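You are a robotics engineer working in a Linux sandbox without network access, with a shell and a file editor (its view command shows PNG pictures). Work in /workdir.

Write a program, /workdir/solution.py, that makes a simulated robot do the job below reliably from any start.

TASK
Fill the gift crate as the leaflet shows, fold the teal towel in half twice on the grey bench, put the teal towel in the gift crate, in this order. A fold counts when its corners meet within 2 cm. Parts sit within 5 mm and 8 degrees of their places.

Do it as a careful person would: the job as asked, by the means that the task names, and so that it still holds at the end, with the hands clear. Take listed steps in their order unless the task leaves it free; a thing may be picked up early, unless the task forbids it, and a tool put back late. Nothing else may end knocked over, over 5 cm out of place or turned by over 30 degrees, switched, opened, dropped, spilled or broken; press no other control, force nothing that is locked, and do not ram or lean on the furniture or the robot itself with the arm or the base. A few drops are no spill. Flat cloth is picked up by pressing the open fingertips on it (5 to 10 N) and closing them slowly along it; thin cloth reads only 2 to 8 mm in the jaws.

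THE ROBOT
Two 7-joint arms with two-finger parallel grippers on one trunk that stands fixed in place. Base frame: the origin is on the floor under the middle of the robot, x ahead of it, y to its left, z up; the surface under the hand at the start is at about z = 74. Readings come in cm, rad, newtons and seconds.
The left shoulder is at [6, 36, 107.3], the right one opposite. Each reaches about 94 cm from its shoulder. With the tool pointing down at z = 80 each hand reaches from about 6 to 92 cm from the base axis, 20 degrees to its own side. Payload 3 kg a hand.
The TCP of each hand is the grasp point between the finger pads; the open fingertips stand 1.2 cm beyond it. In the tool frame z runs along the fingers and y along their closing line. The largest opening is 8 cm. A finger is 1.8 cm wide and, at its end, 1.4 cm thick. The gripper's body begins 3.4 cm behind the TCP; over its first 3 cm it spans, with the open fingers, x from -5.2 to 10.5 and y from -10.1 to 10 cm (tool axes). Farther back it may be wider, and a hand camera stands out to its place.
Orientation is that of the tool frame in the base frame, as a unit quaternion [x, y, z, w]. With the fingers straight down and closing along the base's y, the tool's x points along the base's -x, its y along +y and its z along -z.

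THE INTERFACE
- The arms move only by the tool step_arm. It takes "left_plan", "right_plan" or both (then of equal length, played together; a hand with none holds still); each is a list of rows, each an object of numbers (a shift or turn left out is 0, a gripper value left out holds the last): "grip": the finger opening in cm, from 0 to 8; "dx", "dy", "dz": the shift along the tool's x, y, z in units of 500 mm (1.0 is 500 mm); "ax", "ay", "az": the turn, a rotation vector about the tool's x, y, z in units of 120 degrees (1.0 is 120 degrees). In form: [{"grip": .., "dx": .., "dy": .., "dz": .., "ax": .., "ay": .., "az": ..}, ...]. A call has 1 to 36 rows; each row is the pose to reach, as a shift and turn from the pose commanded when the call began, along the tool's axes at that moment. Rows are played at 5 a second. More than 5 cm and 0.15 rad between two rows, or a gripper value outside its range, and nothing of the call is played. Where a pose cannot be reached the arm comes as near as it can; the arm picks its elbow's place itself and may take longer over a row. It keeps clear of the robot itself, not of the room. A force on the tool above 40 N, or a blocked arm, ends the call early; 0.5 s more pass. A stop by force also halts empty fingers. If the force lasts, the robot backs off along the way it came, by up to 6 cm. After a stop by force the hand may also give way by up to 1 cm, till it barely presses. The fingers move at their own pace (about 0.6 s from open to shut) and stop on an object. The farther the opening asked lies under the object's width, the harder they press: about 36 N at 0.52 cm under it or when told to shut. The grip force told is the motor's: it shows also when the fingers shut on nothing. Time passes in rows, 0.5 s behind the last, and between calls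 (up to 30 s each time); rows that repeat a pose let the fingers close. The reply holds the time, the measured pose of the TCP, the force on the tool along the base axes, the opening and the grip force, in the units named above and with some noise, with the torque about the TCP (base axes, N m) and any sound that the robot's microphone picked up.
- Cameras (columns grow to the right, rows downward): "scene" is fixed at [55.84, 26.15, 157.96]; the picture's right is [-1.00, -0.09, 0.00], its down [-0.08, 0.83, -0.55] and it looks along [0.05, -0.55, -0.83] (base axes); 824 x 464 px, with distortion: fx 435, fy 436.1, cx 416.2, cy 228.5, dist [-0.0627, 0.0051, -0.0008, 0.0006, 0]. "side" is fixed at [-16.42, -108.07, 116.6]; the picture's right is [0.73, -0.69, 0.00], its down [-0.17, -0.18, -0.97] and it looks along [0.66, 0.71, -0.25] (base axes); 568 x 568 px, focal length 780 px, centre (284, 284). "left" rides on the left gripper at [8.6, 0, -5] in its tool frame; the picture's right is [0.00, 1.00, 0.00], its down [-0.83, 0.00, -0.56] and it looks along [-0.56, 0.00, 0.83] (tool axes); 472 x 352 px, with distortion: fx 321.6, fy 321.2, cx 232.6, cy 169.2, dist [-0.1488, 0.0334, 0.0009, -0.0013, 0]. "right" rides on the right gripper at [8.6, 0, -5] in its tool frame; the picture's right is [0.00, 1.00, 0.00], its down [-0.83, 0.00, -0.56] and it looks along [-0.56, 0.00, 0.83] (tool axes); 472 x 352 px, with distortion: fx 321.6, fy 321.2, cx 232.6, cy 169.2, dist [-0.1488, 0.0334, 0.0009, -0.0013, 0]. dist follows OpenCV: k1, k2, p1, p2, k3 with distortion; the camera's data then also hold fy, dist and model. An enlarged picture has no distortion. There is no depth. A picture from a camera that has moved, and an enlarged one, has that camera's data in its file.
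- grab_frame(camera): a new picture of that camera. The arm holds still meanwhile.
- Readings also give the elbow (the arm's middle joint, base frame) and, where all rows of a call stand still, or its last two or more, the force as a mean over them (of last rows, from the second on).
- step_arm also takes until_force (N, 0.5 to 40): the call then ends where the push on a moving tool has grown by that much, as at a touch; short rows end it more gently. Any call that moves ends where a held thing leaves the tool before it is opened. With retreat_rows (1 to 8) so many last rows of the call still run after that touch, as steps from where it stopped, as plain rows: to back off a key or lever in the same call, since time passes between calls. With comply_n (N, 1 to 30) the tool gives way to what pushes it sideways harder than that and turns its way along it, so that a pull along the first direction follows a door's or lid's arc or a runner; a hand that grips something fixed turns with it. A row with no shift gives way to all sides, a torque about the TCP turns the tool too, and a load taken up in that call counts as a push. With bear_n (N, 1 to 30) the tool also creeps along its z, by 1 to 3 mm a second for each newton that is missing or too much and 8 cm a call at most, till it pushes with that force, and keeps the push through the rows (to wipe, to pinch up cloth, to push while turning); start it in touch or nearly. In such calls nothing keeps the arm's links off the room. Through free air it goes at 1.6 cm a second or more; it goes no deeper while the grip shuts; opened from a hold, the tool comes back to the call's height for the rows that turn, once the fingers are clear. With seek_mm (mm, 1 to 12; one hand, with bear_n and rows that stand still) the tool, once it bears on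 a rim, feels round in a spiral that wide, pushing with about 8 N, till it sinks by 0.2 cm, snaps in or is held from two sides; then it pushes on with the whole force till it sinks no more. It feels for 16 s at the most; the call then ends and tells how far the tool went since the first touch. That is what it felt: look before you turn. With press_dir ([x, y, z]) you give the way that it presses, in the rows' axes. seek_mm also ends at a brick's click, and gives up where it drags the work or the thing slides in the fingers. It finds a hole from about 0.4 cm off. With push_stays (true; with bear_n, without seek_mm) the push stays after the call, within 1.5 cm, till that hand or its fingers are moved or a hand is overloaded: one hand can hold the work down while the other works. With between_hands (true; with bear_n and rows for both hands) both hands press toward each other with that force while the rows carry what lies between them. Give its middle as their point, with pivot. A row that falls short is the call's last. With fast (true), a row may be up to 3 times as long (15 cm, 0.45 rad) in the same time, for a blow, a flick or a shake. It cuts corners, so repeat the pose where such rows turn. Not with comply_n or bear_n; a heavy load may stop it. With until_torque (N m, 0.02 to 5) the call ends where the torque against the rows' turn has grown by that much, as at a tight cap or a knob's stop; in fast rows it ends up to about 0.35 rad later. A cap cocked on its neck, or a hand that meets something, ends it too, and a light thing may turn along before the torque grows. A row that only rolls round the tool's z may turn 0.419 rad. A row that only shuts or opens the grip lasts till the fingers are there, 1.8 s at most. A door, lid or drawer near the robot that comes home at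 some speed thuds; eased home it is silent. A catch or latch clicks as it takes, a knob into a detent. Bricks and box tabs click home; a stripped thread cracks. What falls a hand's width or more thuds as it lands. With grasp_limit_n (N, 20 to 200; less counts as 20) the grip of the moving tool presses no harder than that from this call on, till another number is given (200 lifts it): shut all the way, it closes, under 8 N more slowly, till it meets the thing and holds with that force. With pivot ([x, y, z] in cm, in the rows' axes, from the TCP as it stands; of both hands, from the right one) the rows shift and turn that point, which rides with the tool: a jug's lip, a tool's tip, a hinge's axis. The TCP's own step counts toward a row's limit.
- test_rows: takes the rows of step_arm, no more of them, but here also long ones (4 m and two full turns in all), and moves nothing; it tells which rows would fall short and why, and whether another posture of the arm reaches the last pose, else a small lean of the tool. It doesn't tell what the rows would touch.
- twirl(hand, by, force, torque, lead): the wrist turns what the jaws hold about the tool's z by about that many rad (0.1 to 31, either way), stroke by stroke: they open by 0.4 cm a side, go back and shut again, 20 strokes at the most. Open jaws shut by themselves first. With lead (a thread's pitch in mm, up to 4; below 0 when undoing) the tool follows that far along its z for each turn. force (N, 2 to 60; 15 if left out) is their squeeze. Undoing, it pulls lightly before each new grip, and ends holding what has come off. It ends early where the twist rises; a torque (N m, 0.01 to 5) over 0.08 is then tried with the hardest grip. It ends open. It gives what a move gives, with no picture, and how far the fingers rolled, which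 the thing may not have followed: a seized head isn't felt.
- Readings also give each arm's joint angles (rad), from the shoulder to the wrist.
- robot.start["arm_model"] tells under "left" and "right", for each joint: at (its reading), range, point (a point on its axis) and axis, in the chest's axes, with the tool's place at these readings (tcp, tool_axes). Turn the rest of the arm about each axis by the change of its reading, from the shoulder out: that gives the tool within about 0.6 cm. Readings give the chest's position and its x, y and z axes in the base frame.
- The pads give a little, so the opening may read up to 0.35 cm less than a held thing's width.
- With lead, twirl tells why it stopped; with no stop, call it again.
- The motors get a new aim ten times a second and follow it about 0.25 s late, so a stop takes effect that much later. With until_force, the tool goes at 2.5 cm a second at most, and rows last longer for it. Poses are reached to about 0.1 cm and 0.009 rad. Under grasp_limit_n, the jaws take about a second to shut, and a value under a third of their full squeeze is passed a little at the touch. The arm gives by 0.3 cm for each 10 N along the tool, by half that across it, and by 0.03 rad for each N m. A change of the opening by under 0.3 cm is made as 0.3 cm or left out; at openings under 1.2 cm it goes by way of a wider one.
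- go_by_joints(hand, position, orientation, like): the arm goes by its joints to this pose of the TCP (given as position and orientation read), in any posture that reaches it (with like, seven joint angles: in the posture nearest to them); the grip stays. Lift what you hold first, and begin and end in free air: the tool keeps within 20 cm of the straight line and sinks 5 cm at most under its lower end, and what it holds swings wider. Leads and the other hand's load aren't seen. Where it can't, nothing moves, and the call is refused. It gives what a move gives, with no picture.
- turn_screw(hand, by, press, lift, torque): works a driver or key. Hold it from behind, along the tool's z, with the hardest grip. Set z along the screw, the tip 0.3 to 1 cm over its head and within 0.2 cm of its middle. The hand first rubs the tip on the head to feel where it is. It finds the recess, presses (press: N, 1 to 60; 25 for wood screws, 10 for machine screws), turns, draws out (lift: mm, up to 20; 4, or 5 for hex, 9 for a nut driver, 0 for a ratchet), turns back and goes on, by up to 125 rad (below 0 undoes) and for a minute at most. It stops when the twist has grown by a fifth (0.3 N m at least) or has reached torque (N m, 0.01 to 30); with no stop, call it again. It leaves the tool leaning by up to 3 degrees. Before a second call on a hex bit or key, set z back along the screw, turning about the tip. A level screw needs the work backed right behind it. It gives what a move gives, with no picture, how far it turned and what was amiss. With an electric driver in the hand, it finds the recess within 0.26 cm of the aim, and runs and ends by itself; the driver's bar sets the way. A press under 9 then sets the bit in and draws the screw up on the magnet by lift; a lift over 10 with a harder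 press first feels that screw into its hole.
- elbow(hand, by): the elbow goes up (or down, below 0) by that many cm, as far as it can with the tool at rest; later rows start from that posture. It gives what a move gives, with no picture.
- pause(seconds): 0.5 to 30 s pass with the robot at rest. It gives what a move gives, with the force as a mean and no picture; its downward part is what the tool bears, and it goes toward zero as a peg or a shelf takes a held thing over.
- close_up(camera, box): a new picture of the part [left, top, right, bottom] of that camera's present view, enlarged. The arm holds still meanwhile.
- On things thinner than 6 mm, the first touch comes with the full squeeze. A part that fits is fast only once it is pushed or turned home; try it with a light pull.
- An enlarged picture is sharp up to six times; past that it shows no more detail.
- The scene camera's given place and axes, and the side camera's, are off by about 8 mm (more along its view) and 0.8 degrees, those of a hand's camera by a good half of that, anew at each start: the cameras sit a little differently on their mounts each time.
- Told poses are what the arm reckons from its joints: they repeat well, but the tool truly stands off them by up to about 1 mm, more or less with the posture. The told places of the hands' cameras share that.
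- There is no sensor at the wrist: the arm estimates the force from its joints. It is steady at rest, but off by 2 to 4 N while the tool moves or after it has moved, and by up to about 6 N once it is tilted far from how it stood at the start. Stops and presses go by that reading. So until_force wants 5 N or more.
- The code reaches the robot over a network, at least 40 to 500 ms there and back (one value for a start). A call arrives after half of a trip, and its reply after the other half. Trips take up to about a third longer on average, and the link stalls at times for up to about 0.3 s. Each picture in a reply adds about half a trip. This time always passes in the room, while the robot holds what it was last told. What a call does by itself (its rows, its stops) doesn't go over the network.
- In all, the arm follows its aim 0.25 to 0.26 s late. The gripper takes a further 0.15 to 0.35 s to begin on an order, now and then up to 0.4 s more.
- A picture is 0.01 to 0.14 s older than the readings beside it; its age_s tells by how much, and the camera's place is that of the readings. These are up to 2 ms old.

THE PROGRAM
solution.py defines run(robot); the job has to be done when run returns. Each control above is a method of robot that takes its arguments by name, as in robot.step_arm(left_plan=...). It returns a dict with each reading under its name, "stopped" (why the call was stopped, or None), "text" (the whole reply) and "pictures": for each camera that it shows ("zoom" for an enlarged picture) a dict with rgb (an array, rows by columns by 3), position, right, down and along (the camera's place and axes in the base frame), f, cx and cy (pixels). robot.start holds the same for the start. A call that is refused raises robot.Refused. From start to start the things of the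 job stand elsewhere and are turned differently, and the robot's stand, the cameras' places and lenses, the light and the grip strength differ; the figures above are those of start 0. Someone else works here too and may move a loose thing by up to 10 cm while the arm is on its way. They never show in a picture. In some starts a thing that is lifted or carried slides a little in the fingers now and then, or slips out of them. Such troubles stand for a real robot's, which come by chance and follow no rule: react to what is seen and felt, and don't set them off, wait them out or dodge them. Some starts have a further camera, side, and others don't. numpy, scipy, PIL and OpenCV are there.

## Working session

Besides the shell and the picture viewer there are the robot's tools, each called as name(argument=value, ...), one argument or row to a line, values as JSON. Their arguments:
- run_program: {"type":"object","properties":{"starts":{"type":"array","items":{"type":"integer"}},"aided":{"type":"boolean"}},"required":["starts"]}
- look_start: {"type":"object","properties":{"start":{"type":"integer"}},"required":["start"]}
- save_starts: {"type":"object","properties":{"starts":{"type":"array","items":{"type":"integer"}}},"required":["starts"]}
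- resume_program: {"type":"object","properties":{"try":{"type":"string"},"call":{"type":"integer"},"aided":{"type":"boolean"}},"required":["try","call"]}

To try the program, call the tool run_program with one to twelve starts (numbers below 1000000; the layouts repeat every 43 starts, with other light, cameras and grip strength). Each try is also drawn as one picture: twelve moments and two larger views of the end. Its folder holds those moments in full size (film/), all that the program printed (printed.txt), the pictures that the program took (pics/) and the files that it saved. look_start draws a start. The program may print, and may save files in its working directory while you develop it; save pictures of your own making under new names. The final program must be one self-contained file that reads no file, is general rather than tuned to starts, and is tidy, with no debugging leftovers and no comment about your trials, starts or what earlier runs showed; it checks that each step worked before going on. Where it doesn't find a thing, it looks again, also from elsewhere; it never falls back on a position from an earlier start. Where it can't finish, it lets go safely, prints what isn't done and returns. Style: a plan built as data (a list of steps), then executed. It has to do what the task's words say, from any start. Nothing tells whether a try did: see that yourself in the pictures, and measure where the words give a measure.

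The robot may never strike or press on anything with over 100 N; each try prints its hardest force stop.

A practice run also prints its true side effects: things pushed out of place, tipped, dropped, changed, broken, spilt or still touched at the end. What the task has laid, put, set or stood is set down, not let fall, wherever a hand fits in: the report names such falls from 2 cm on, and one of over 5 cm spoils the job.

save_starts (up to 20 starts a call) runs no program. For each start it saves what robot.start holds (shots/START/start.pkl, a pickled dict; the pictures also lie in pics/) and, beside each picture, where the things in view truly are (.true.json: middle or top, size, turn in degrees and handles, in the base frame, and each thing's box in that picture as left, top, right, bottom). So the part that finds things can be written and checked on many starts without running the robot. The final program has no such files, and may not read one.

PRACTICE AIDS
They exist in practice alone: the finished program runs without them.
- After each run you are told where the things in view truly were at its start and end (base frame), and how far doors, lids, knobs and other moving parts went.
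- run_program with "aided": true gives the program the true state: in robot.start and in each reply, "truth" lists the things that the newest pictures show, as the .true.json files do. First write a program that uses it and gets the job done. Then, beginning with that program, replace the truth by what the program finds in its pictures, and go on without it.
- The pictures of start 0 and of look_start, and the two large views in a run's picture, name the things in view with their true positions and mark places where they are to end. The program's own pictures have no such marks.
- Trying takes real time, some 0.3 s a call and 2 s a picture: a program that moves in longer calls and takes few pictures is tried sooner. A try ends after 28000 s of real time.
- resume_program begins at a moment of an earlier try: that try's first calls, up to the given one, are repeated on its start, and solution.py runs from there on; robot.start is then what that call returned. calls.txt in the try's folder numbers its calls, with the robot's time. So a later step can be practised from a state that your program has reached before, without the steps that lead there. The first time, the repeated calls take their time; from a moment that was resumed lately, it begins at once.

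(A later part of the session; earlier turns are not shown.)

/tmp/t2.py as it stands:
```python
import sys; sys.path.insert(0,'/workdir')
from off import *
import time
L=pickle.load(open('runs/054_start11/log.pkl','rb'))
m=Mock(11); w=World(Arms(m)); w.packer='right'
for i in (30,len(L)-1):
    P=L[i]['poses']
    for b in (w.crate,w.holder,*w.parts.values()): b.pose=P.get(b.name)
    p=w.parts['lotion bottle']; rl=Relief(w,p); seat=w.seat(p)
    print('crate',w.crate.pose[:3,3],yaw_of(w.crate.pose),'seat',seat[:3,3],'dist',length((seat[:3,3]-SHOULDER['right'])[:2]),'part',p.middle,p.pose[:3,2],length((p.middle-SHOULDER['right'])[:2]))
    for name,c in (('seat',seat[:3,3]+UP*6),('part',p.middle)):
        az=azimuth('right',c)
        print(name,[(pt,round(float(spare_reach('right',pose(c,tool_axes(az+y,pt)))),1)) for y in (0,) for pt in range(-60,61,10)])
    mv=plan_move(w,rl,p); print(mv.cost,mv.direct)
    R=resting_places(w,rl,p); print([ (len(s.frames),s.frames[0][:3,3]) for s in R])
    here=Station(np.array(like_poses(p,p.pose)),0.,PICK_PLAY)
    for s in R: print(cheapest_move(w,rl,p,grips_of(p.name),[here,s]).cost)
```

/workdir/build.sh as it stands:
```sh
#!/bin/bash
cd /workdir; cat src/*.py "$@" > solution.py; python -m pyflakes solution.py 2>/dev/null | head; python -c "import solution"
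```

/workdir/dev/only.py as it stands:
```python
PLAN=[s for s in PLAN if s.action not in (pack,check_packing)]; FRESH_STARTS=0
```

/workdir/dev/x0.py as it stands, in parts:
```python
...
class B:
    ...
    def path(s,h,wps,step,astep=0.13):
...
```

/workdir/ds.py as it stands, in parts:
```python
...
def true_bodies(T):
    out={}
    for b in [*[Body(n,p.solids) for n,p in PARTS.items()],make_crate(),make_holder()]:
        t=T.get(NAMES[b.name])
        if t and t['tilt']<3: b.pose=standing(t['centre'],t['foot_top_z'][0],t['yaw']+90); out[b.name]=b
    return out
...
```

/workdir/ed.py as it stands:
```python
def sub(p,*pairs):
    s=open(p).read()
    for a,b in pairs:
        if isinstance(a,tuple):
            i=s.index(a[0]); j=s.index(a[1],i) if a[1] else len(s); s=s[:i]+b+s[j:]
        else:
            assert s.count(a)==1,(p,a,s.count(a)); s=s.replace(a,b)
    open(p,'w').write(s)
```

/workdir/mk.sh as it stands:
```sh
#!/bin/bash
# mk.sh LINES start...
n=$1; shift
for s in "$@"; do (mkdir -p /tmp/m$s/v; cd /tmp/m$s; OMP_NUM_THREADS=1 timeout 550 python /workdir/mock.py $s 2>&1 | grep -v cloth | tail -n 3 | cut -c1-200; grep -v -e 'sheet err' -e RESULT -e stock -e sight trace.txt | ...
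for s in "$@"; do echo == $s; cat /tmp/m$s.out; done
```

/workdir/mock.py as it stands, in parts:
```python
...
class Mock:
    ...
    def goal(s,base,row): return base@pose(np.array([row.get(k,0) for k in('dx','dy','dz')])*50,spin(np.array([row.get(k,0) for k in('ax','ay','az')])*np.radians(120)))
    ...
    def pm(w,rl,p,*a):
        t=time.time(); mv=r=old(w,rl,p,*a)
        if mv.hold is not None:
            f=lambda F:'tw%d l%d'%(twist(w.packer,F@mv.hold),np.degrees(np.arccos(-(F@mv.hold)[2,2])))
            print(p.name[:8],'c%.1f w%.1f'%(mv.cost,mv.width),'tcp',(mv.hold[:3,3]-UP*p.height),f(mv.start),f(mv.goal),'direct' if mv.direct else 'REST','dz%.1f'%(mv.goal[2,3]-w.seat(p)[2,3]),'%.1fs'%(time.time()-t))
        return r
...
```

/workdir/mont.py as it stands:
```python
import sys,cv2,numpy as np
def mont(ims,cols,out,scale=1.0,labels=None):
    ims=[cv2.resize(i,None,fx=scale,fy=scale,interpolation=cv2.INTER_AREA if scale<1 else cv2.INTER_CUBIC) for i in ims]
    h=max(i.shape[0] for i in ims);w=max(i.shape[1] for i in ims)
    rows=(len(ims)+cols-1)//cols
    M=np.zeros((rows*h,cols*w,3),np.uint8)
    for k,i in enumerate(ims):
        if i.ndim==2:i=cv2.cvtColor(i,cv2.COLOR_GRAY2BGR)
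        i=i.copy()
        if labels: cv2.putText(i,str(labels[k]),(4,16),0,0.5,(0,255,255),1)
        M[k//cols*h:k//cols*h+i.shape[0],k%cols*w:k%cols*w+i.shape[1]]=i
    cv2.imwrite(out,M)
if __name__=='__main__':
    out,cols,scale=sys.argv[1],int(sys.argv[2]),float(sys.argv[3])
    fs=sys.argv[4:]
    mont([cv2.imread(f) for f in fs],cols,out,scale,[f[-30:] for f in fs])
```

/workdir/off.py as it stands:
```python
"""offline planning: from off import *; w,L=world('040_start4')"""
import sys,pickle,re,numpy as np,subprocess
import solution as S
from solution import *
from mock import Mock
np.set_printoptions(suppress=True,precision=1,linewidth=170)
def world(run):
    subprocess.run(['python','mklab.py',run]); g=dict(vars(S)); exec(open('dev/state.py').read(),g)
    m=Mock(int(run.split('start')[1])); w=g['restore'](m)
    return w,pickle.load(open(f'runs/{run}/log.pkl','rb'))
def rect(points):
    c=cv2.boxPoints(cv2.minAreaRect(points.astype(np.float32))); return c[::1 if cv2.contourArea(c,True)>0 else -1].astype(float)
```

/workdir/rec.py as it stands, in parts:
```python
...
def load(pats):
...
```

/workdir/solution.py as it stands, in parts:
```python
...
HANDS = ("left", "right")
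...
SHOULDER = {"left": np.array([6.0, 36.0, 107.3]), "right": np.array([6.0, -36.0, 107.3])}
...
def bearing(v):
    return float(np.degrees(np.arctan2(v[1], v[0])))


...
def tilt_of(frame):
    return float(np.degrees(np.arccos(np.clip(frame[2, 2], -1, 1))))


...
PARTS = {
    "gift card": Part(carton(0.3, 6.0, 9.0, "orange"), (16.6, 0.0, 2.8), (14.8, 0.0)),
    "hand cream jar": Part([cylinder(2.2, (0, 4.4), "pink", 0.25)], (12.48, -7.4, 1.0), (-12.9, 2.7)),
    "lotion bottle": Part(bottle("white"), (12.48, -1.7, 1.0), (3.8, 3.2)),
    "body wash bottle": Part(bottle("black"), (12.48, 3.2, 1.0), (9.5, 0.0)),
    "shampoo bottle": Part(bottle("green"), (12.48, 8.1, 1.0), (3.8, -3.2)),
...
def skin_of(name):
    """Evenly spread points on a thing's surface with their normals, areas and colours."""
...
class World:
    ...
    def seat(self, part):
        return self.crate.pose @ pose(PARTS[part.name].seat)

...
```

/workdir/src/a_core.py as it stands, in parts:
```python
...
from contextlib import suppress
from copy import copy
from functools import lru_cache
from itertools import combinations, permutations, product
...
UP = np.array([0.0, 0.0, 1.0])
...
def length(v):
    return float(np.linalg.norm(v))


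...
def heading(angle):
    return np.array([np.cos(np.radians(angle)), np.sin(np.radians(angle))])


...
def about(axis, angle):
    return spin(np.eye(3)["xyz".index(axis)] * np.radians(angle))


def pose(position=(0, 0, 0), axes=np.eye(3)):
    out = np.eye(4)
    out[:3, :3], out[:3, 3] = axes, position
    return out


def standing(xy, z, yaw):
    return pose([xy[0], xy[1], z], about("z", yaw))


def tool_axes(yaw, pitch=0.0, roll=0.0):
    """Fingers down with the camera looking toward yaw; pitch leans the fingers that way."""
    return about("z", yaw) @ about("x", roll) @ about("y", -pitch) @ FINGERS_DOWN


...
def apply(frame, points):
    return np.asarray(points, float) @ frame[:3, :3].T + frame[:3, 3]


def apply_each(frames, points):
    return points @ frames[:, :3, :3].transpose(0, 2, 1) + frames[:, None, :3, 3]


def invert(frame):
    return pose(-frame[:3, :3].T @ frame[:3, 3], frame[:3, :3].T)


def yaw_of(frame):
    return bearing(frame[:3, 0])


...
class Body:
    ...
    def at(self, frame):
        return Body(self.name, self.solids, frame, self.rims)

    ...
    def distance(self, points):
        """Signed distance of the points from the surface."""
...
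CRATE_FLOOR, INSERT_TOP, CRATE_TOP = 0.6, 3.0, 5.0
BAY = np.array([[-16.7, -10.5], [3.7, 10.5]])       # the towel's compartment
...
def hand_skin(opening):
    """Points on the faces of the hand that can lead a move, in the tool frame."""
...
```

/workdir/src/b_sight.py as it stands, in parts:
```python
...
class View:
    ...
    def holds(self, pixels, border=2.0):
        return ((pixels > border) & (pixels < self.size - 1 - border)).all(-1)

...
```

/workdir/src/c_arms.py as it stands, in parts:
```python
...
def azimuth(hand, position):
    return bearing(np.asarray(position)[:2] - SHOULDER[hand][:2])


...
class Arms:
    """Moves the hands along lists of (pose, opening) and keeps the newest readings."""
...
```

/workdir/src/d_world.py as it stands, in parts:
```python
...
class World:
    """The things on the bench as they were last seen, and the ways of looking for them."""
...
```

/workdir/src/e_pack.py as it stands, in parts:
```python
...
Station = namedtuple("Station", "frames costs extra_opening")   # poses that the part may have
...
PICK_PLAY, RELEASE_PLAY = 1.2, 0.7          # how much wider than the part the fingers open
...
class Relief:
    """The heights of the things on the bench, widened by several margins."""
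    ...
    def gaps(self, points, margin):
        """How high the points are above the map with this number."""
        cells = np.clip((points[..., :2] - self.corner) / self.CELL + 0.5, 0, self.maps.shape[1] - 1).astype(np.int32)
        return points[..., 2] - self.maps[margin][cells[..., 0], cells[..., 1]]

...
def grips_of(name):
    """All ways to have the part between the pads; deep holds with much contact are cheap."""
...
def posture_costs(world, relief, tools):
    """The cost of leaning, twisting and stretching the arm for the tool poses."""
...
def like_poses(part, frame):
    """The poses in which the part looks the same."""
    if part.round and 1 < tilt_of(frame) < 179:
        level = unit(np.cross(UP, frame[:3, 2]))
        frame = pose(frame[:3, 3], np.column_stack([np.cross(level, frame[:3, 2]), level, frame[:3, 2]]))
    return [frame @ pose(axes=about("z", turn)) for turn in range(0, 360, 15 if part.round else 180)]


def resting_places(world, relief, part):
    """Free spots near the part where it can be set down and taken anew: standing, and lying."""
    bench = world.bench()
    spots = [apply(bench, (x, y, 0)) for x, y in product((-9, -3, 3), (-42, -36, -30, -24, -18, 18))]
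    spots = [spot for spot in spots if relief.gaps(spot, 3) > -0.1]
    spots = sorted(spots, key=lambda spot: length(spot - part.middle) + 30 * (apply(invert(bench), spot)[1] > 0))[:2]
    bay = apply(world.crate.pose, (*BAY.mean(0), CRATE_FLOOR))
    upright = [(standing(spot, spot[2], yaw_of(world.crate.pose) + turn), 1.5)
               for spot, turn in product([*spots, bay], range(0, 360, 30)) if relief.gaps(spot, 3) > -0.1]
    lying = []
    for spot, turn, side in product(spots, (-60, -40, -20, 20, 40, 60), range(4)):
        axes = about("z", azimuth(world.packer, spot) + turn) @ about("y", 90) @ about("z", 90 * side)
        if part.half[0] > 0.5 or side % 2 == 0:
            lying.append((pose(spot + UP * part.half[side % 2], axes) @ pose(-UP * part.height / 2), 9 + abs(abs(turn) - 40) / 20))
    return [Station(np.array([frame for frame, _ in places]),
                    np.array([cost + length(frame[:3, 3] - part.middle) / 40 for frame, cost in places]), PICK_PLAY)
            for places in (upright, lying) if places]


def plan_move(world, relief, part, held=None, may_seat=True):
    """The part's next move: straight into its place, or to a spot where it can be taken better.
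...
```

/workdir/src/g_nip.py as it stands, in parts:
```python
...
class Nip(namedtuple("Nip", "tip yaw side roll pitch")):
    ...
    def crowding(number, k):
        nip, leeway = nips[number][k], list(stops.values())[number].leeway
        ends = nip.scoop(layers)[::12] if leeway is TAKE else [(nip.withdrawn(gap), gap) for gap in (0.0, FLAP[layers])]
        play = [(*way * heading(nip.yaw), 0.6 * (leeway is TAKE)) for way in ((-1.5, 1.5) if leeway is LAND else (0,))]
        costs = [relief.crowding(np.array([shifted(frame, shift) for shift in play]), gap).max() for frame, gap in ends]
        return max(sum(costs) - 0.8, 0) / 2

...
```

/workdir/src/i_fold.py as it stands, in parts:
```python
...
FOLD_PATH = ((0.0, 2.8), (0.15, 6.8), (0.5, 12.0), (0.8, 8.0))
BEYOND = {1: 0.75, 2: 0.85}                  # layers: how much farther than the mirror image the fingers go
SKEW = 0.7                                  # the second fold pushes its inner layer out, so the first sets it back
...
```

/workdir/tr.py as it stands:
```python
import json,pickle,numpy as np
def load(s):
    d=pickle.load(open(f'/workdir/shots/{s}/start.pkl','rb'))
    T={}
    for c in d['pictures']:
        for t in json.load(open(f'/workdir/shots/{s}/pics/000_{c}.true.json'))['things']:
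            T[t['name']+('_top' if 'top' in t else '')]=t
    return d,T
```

```bash
cd /workdir && cat >> /tmp/t2.py <<'E'
np.set_printoptions(precision=1,linewidth=220)
there=Station(np.array(like_poses(p,seat)),0.,RELEASE_PLAY)
for g in grips_of(p.name):
    ang=np.round(np.degrees(np.arctan2(g.holds[:,0,2],-g.holds[:,2,2])))
    for a in (-63,-54,-45,-36,-27,27,36,45,54,63):
        H=g.holds[ang==a]; out=[]
        skin=hand_skin(g.width+.55); skin=skin[(np.abs(skin[:,1])<5)&(skin[:,2]>-11)]
        H=H[p.at(np.eye(4)).distance(apply_each(H,skin)).min(1)>.25]
        for s in (here,R[0],there):
            T=s.frames@H[:,None]; c=posture_costs(w,rl,T); ok=np.isfinite(c); c2=c.copy()
            if ok.any(): c2[ok]+=rl.crowding(T[ok],g.width+s.extra_opening)
            out.append((int(ok.any(1).sum()),int(np.isfinite(c2).any(1).sum())))
        print(g.width,a,len(H),out)
E
python /tmp/t2.py | tail -20; grep -n "def hand_skin" -B16 -A14 src/a_core.py
```

```text
3.2 -63 74 [(0, 0), (0, 0), (0, 0)]
3.2 -54 59 [(0, 0), (59, 49), (59, 0)]
3.2 -45 27 [(0, 0), (27, 27), (27, 13)]
3.2 -36 18 [(0, 0), (18, 18), (18, 18)]
3.2 -27 15 [(0, 0), (15, 15), (15, 15)]
3.2 27 15 [(0, 0), (15, 15), (15, 15)]
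3.2 36 18 [(18, 0), (18, 18), (18, 18)]
3.2 45 27 [(27, 0), (27, 23), (27, 0)]
3.2 54 47 [(47, 0), (47, 3), (47, 0)]
3.2 63 73 [(73, 0), (0, 0), (0, 0)]
2.2 -63 6 [(0, 0), (0, 0), (0, 0)]
2.2 -54 3 [(0, 0), (3, 3), (3, 3)]
2.2 -45 4 [(0, 0), (4, 4), (4, 4)]
2.2 -36 3 [(0, 0), (3, 3), (3, 3)]
2.2 -27 2 [(0, 0), (2, 2), (2, 2)]
2.2 27 2 [(0, 0), (2, 2), (2, 2)]
2.2 36 3 [(3, 0), (3, 3), (3, 3)]
2.2 45 4 [(4, 0), (4, 4), (4, 4)]
2.2 54 3 [(3, 0), (3, 3), (3, 3)]
2.2 63 6 [(6, 0), (0, 0), (0, 0)]
212-
213-
214-def make_hand(opening, frame=np.eye(4), slack=0.0):
215-    solids = [box((-2.2, 2.2), (-10.1, 10.1), (-5.0, -3.4), "hand"),
216-              box((-3.2, 3.2), (-10.1, 10.1), (-11.0, -5.0), "hand"),
217-              box((-5.7, -3.2), (-2.0, 2.0), (-9.2, -4.6), "hand"),
218-              box((7.2, 11.8), (-1.8, 1.8), (-10.0, -5.2), "hand"),
219-              box((-4.5, 4.5), (-4.5, 4.5), (-20.0, -11.0), "hand")]
220-    for side, (z, thick) in product((-1, 1), (((-0.2, TIP), 1.45), ((-1.5, -0.2), 2.0), ((-3.4, -1.5), 2.8))):
221-        solids.append(box((-0.9, 0.9), (side * opening / 2, side * (opening / 2 + thick)), z, "hand"))
222-    if slack:
223-        solids = [s._replace(half=s.half + slack) for s in solids[5:]]
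224-    return Body("hand", solids, frame)
225-
226-
227-@lru_cache(None)
228:def hand_skin(opening):
229-    """Points on the faces of the hand that can lead a move, in the tool frame."""
230-    points = []
231-    for solid in make_hand(opening).solids:
232-        step = 0.45 if solid.half[0] < 1 else 1.0 if solid.centre[2] > -11 else 1.8
233-        axes = [np.linspace(-h, h, int(np.ceil(2 * h / step)) + 1) for h in solid.half]
234-        grid = np.stack(np.meshgrid(*axes), -1).reshape(-1, 3)
235-        leading = np.isclose(np.abs(grid[:, 0]), solid.half[0]) | np.isclose(grid[:, 2], solid.half[2])
236-        points.append(grid[leading] + solid.centre)
237-    return np.vstack(points)
238-
239-
240-@lru_cache(None)
241-def skin_of(name):
242-    """Evenly spread points on a thing's surface with their normals, areas and colours."""
```

```bash
cd /workdir && python - <<'E'
from ed import sub
sub('src/e_pack.py',
(('def resting_places','    return [Station(np.array([frame for frame, _ in places])'),'''def resting_places(world, relief, part):
    """Free spots near the part where it can be set down and taken anew: standing, and lying with room to lean over it."""
    bench = world.bench()
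    spots = [apply(bench, (x, y, 0)) for x, y in product((-12, -7, -2, 3), (-48, -42, -36, -30, -24, -18, 18))]
    spots = [spot for spot in spots if relief.gaps(spot, 3) > -0.1]
    spots.sort(key=lambda spot: length(spot - part.middle) + 30 * (apply(invert(bench), spot)[1] > 0))
    bay = apply(world.crate.pose, (*BAY.mean(0), CRATE_FLOOR))
    upright = [(standing(spot, spot[2], yaw_of(world.crate.pose) + turn), 1.5)
               for spot, turn in product([*spots[:2], bay], range(0, 360, 30)) if relief.gaps(spot, 3) > -0.1]
    ways = [(spot, azimuth(world.packer, spot) + turn) for spot, turn in product(spots, (-40, 40, -20, 20, -60, 60))]
    retakes = np.array([pose(spot + UP * 2.3 + 2 * np.append(heading(way), 0), tool_axes(way, -48)) for spot, way in ways])
    room = posture_costs(world, relief, retakes) + relief.crowding(retakes, 7.0) if ways else []
    lying = []
    for (spot, way), side in product([way for way, cost in zip(ways, room) if cost < 2.5][:12], range(4)):
        axes = about("z", way) @ about("y", 90) @ about("z", 90 * side)
        if part.half[0] > 0.5 or side % 2 == 0:
            lying.append((pose(spot + UP * part.half[side % 2], axes) @ pose(-UP * part.height / 2),
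                          9 + abs(abs(way - azimuth(world.packer, spot)) - 40) / 20))
'''))
sub('src/a_core.py',('from copy import copy\n',''))
E
./build.sh dev/hook.py dev/towel.py
cat > /tmp/t2.py <<'E'
import sys; sys.path.insert(0,'/workdir')
from off import *
import time
L=pickle.load(open('runs/054_start11/log.pkl','rb'))
m=Mock(11); w=World(Arms(m)); w.packer='right'
for i in (30,len(L)-1):
    P=L[i]['poses']
    for b in (w.crate,w.holder,*w.parts.values()): b.pose=P.get(b.name)
    p=w.parts['lotion bottle']; rl=Relief(w,p)
    for k in range(4):
        t=time.time(); mv=S.plan_move(w,rl,p); print(i,round(mv.cost,1),mv.direct,mv.goal[:3,3],mv.goal[:3,2],'%.1fs'%(time.time()-t))
        if mv.direct: break
        p.pose=mv.goal
E
python /tmp/t2.py
```

```text
30 12.0 False [ 59.4 -48.3  75.6] [ 0.6 -0.8  0. ] 3.5s
30 4.2 True [ 74.1 -10.4  75. ] [-0. -0.  1.] 2.0s
69 12.1 False [ 59.3 -48.3  75.6] [ 0.6 -0.8  0. ] 2.9s
69 4.2 True [ 74.2 -10.3  75. ] [-0. -0.  1.] 2.3s
```

```bash
cd /workdir && cp solution.py /tmp/sol_chain.py && cat > chain.py <<'E'
"""offline: can tumbled parts be brought to their seats? python chain.py seed n"""
import sys; sys.path.insert(0,'/workdir'); sys.path.insert(0,'/tmp')
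import sol_chain as S, numpy as np
from sol_chain import *
from tr import load
from ds import true_bodies
np.set_printoptions(suppress=True,precision=1,linewidth=170)
rng=np.random.default_rng(int(sys.argv[1])); pm=S.plan_move
for n in range(int(sys.argv[2])):
    lay=int(rng.integers(43)); st,T=load(lay); B=true_bodies(T)
    class R: start=st
    w=World(Arms(R)); w.crate.pose=B['gift crate'].pose; w.holder.pose=B['toiletries holder'].pose if 'toiletries holder' in B else B['holder'].pose
    w.packer=min(HANDS,key=lambda h:length(apply(w.bench(),(0,-11,0))-SHOULDER[h]))
    names=list(PARTS); k=int(rng.integers(1,9))
    for i,nm in enumerate(names): w.parts[nm].pose=w.seat(w.parts[nm]) if i<k else B[nm].pose
    p=w.parts[names[k]]; rl=Relief(w,p)
    for _ in range(200):
        x,y=rng.uniform(-16,12),rng.uniform(-36,9); Rm=about('z',rng.uniform(0,360))@about('y',90)
        c=apply(w.bench(),(x,y,0)); z=.6 if w.crate.distance(c+UP*.3)<0 else 0
        p.pose=pose(c+UP*(z+p.half[0]),Rm)@pose(-UP*p.height/2)
        if rl.gaps(apply(p.pose,skin_of(p.name)[0]),0).min()>-.05: break
    out=[]; ax=p.pose[:3,2]@w.bench()[:3,:3]
    for j in range(5):
        mv=pm(w,rl,p)
        if mv.hold is None: out.append('NONE'); break
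        out.append('%.0f%s'%(mv.cost,'D' if mv.direct else 'u' if tilt_of(mv.goal)<5 else 'l'))
        if mv.direct: break
        p.pose=mv.goal
    print('OK ' if out[-1][-1]=='D' else 'BAD',lay,p.name[:8],'%.0f %.0f'%(x,y),'%.0f'%bearing(ax),*out,flush=True)
E
(OMP_NUM_THREADS=1 nohup python chain.py 1 150 > /tmp/chain1.txt 2>&1 &) ; sleep 45; cat /tmp/chain1.txt; ./build.sh dev/hook.py dev/towel.py dev/only.py; ./mk.sh 12 8
```

```text
Traceback (most recent call last):
  File "/workdir/chain.py", line 12, in <module>
    w=World(Arms(R)); w.crate.pose=B['gift crate'].pose; w.holder.pose=B['toiletries holder'].pose if 'toiletries holder' in B else B['holder'].pose
                                                                                                                                    ~^^^^^^^^^^
KeyError: 'holder'
== 8
calls 196 pics 35 43s
  SHORT []
  SHORT []
see L1 area 190 [13.84 22.88] gap 7.8 
site [18. 34.] 0 front [ 55.11 -18.49] -1.0 [True, True]
see L1 area 190 [13.84 22.72] gap 7.8 
chose -10.8 shove [('l', -1, 0, 0, 273)] 
  SHOVED 139 [-16.67   3.18]
see L1 area 190 [13.77 22.81] gap 7.8 
chose -7.5 (-1, -1, 1.0) [('l', -1, 18, 6, 179), ('r', 1, 24, 6, 179)] 
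pinch [('left', 0.5, 77.06, 0, 6, -67), ('right', 0.5, 77.06, 0, 6, 67)]
stretch 15.3 24.9
see L1 area 642 [22.03 29.7 ] gap 0.4 
```

```bash
cd /workdir && grep -n "def true_bodies" -A16 ds.py | head -30
```

```text
9:def true_bodies(T):
10-    out={}
11-    for b in [*[Body(n,p.solids) for n,p in PARTS.items()],make_crate(),make_holder()]:
12-        t=T.get(NAMES[b.name])
13-        if t and t['tilt']<3: b.pose=standing(t['centre'],t['foot_top_z'][0],t['yaw']+90); out[b.name]=b
14-    return out
15-def views(L):
16-    cams={h:Camera() for h in HANDS}
17-    for e in L:
18-        if e['cam'] in HANDS: e['view']=View(e['pic'],cams[e['cam']],e['tool'],e['w'])
19-    return cams
20-def draw(v,bodies,match=0,sc=2,others=None):
21-    im=cv2.resize(np.ascontiguousarray(v.picture['rgb'][...,::-1]),None,fx=sc,fy=sc,interpolation=cv2.INTER_CUBIC)
22-    for b in bodies:
23-        O=[o for o in (others or bodies) if o.name!=b.name]
24-        if match:
25-            P,sl,mi,w=match_edges(v,b,O,match)
```

```bash
cd /workdir && python - <<'E'
s=open('chain.py').read()
s=s.replace("""w.holder.pose=B['toiletries holder'].pose if 'toiletries holder' in B else B['holder'].pose""","""a,b='shampoo bottle','hand cream jar'
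    if any(n not in B for n in PARTS): continue
    sa,sb=np.array(PARTS[a].stock),np.array(PARTS[b].stock); ax=about('z',bearing((B[a].pose-B[b].pose)[:2,3])-bearing(sa-sb)); w.holder.pose=pose(np.r_[B[a].pose[:2,3],74]-ax@np.r_[sa,0],ax)""")
open('chain.py','w').write(s)
E
(OMP_NUM_THREADS=1 nohup python chain.py 1 200 > /tmp/chain1.txt 2>&1 &) ; sleep 40; cat /tmp/chain1.txt; tail -3 solution.py
```

```text
OK  20 nail bru -9 -2 102 12l 8u 1D
OK  21 shampoo  10 -34 -171 12l 5D
OK  37 shampoo  -12 1 -114 13l 5D
OK  32 scent ro -11 0 71 12l 7u 1D
OK  20 hand cre -2 4 153 16l 9D
OK  24 nail bru -9 -1 77 12l 8u 1D
BAD 37 scent ro -1 -27 -1 NONE
OK  3 lotion b -6 -31 72 13l 5D
    prepare_bench(w); s=invert(w.front)@w.site; say('site',s[:2,3],'%.0f'%yaw_of(s),'front',w.front[:2,3],'%.1f'%yaw_of(w.front),[c.calibrated for c in w.cameras.values()])
PLAN=[s._replace(action=_prep) if s.action is prepare_bench else s for s in PLAN]
PLAN=[s for s in PLAN if s.action not in (pack,check_packing)]; FRESH_STARTS=0
```

```bash
cd /workdir && sed -i 's/FRESH_STARTS=0/FRESH_STARTS=1/' dev/only.py && python - <<'E'
from ed import sub
sub('src/i_fold.py',('BEYOND = {1: 0.75, 2: 0.85} ','BEYOND = {1: 0.75, 2: 1.0}  '))
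E
./build.sh dev/hook.py dev/towel.py dev/only.py; grep -n "^BEYOND" solution.py
```

```text
2148:BEYOND = {1: 0.75, 2: 1.0}                   # layers: how much farther than the mirror image the fingers go
```

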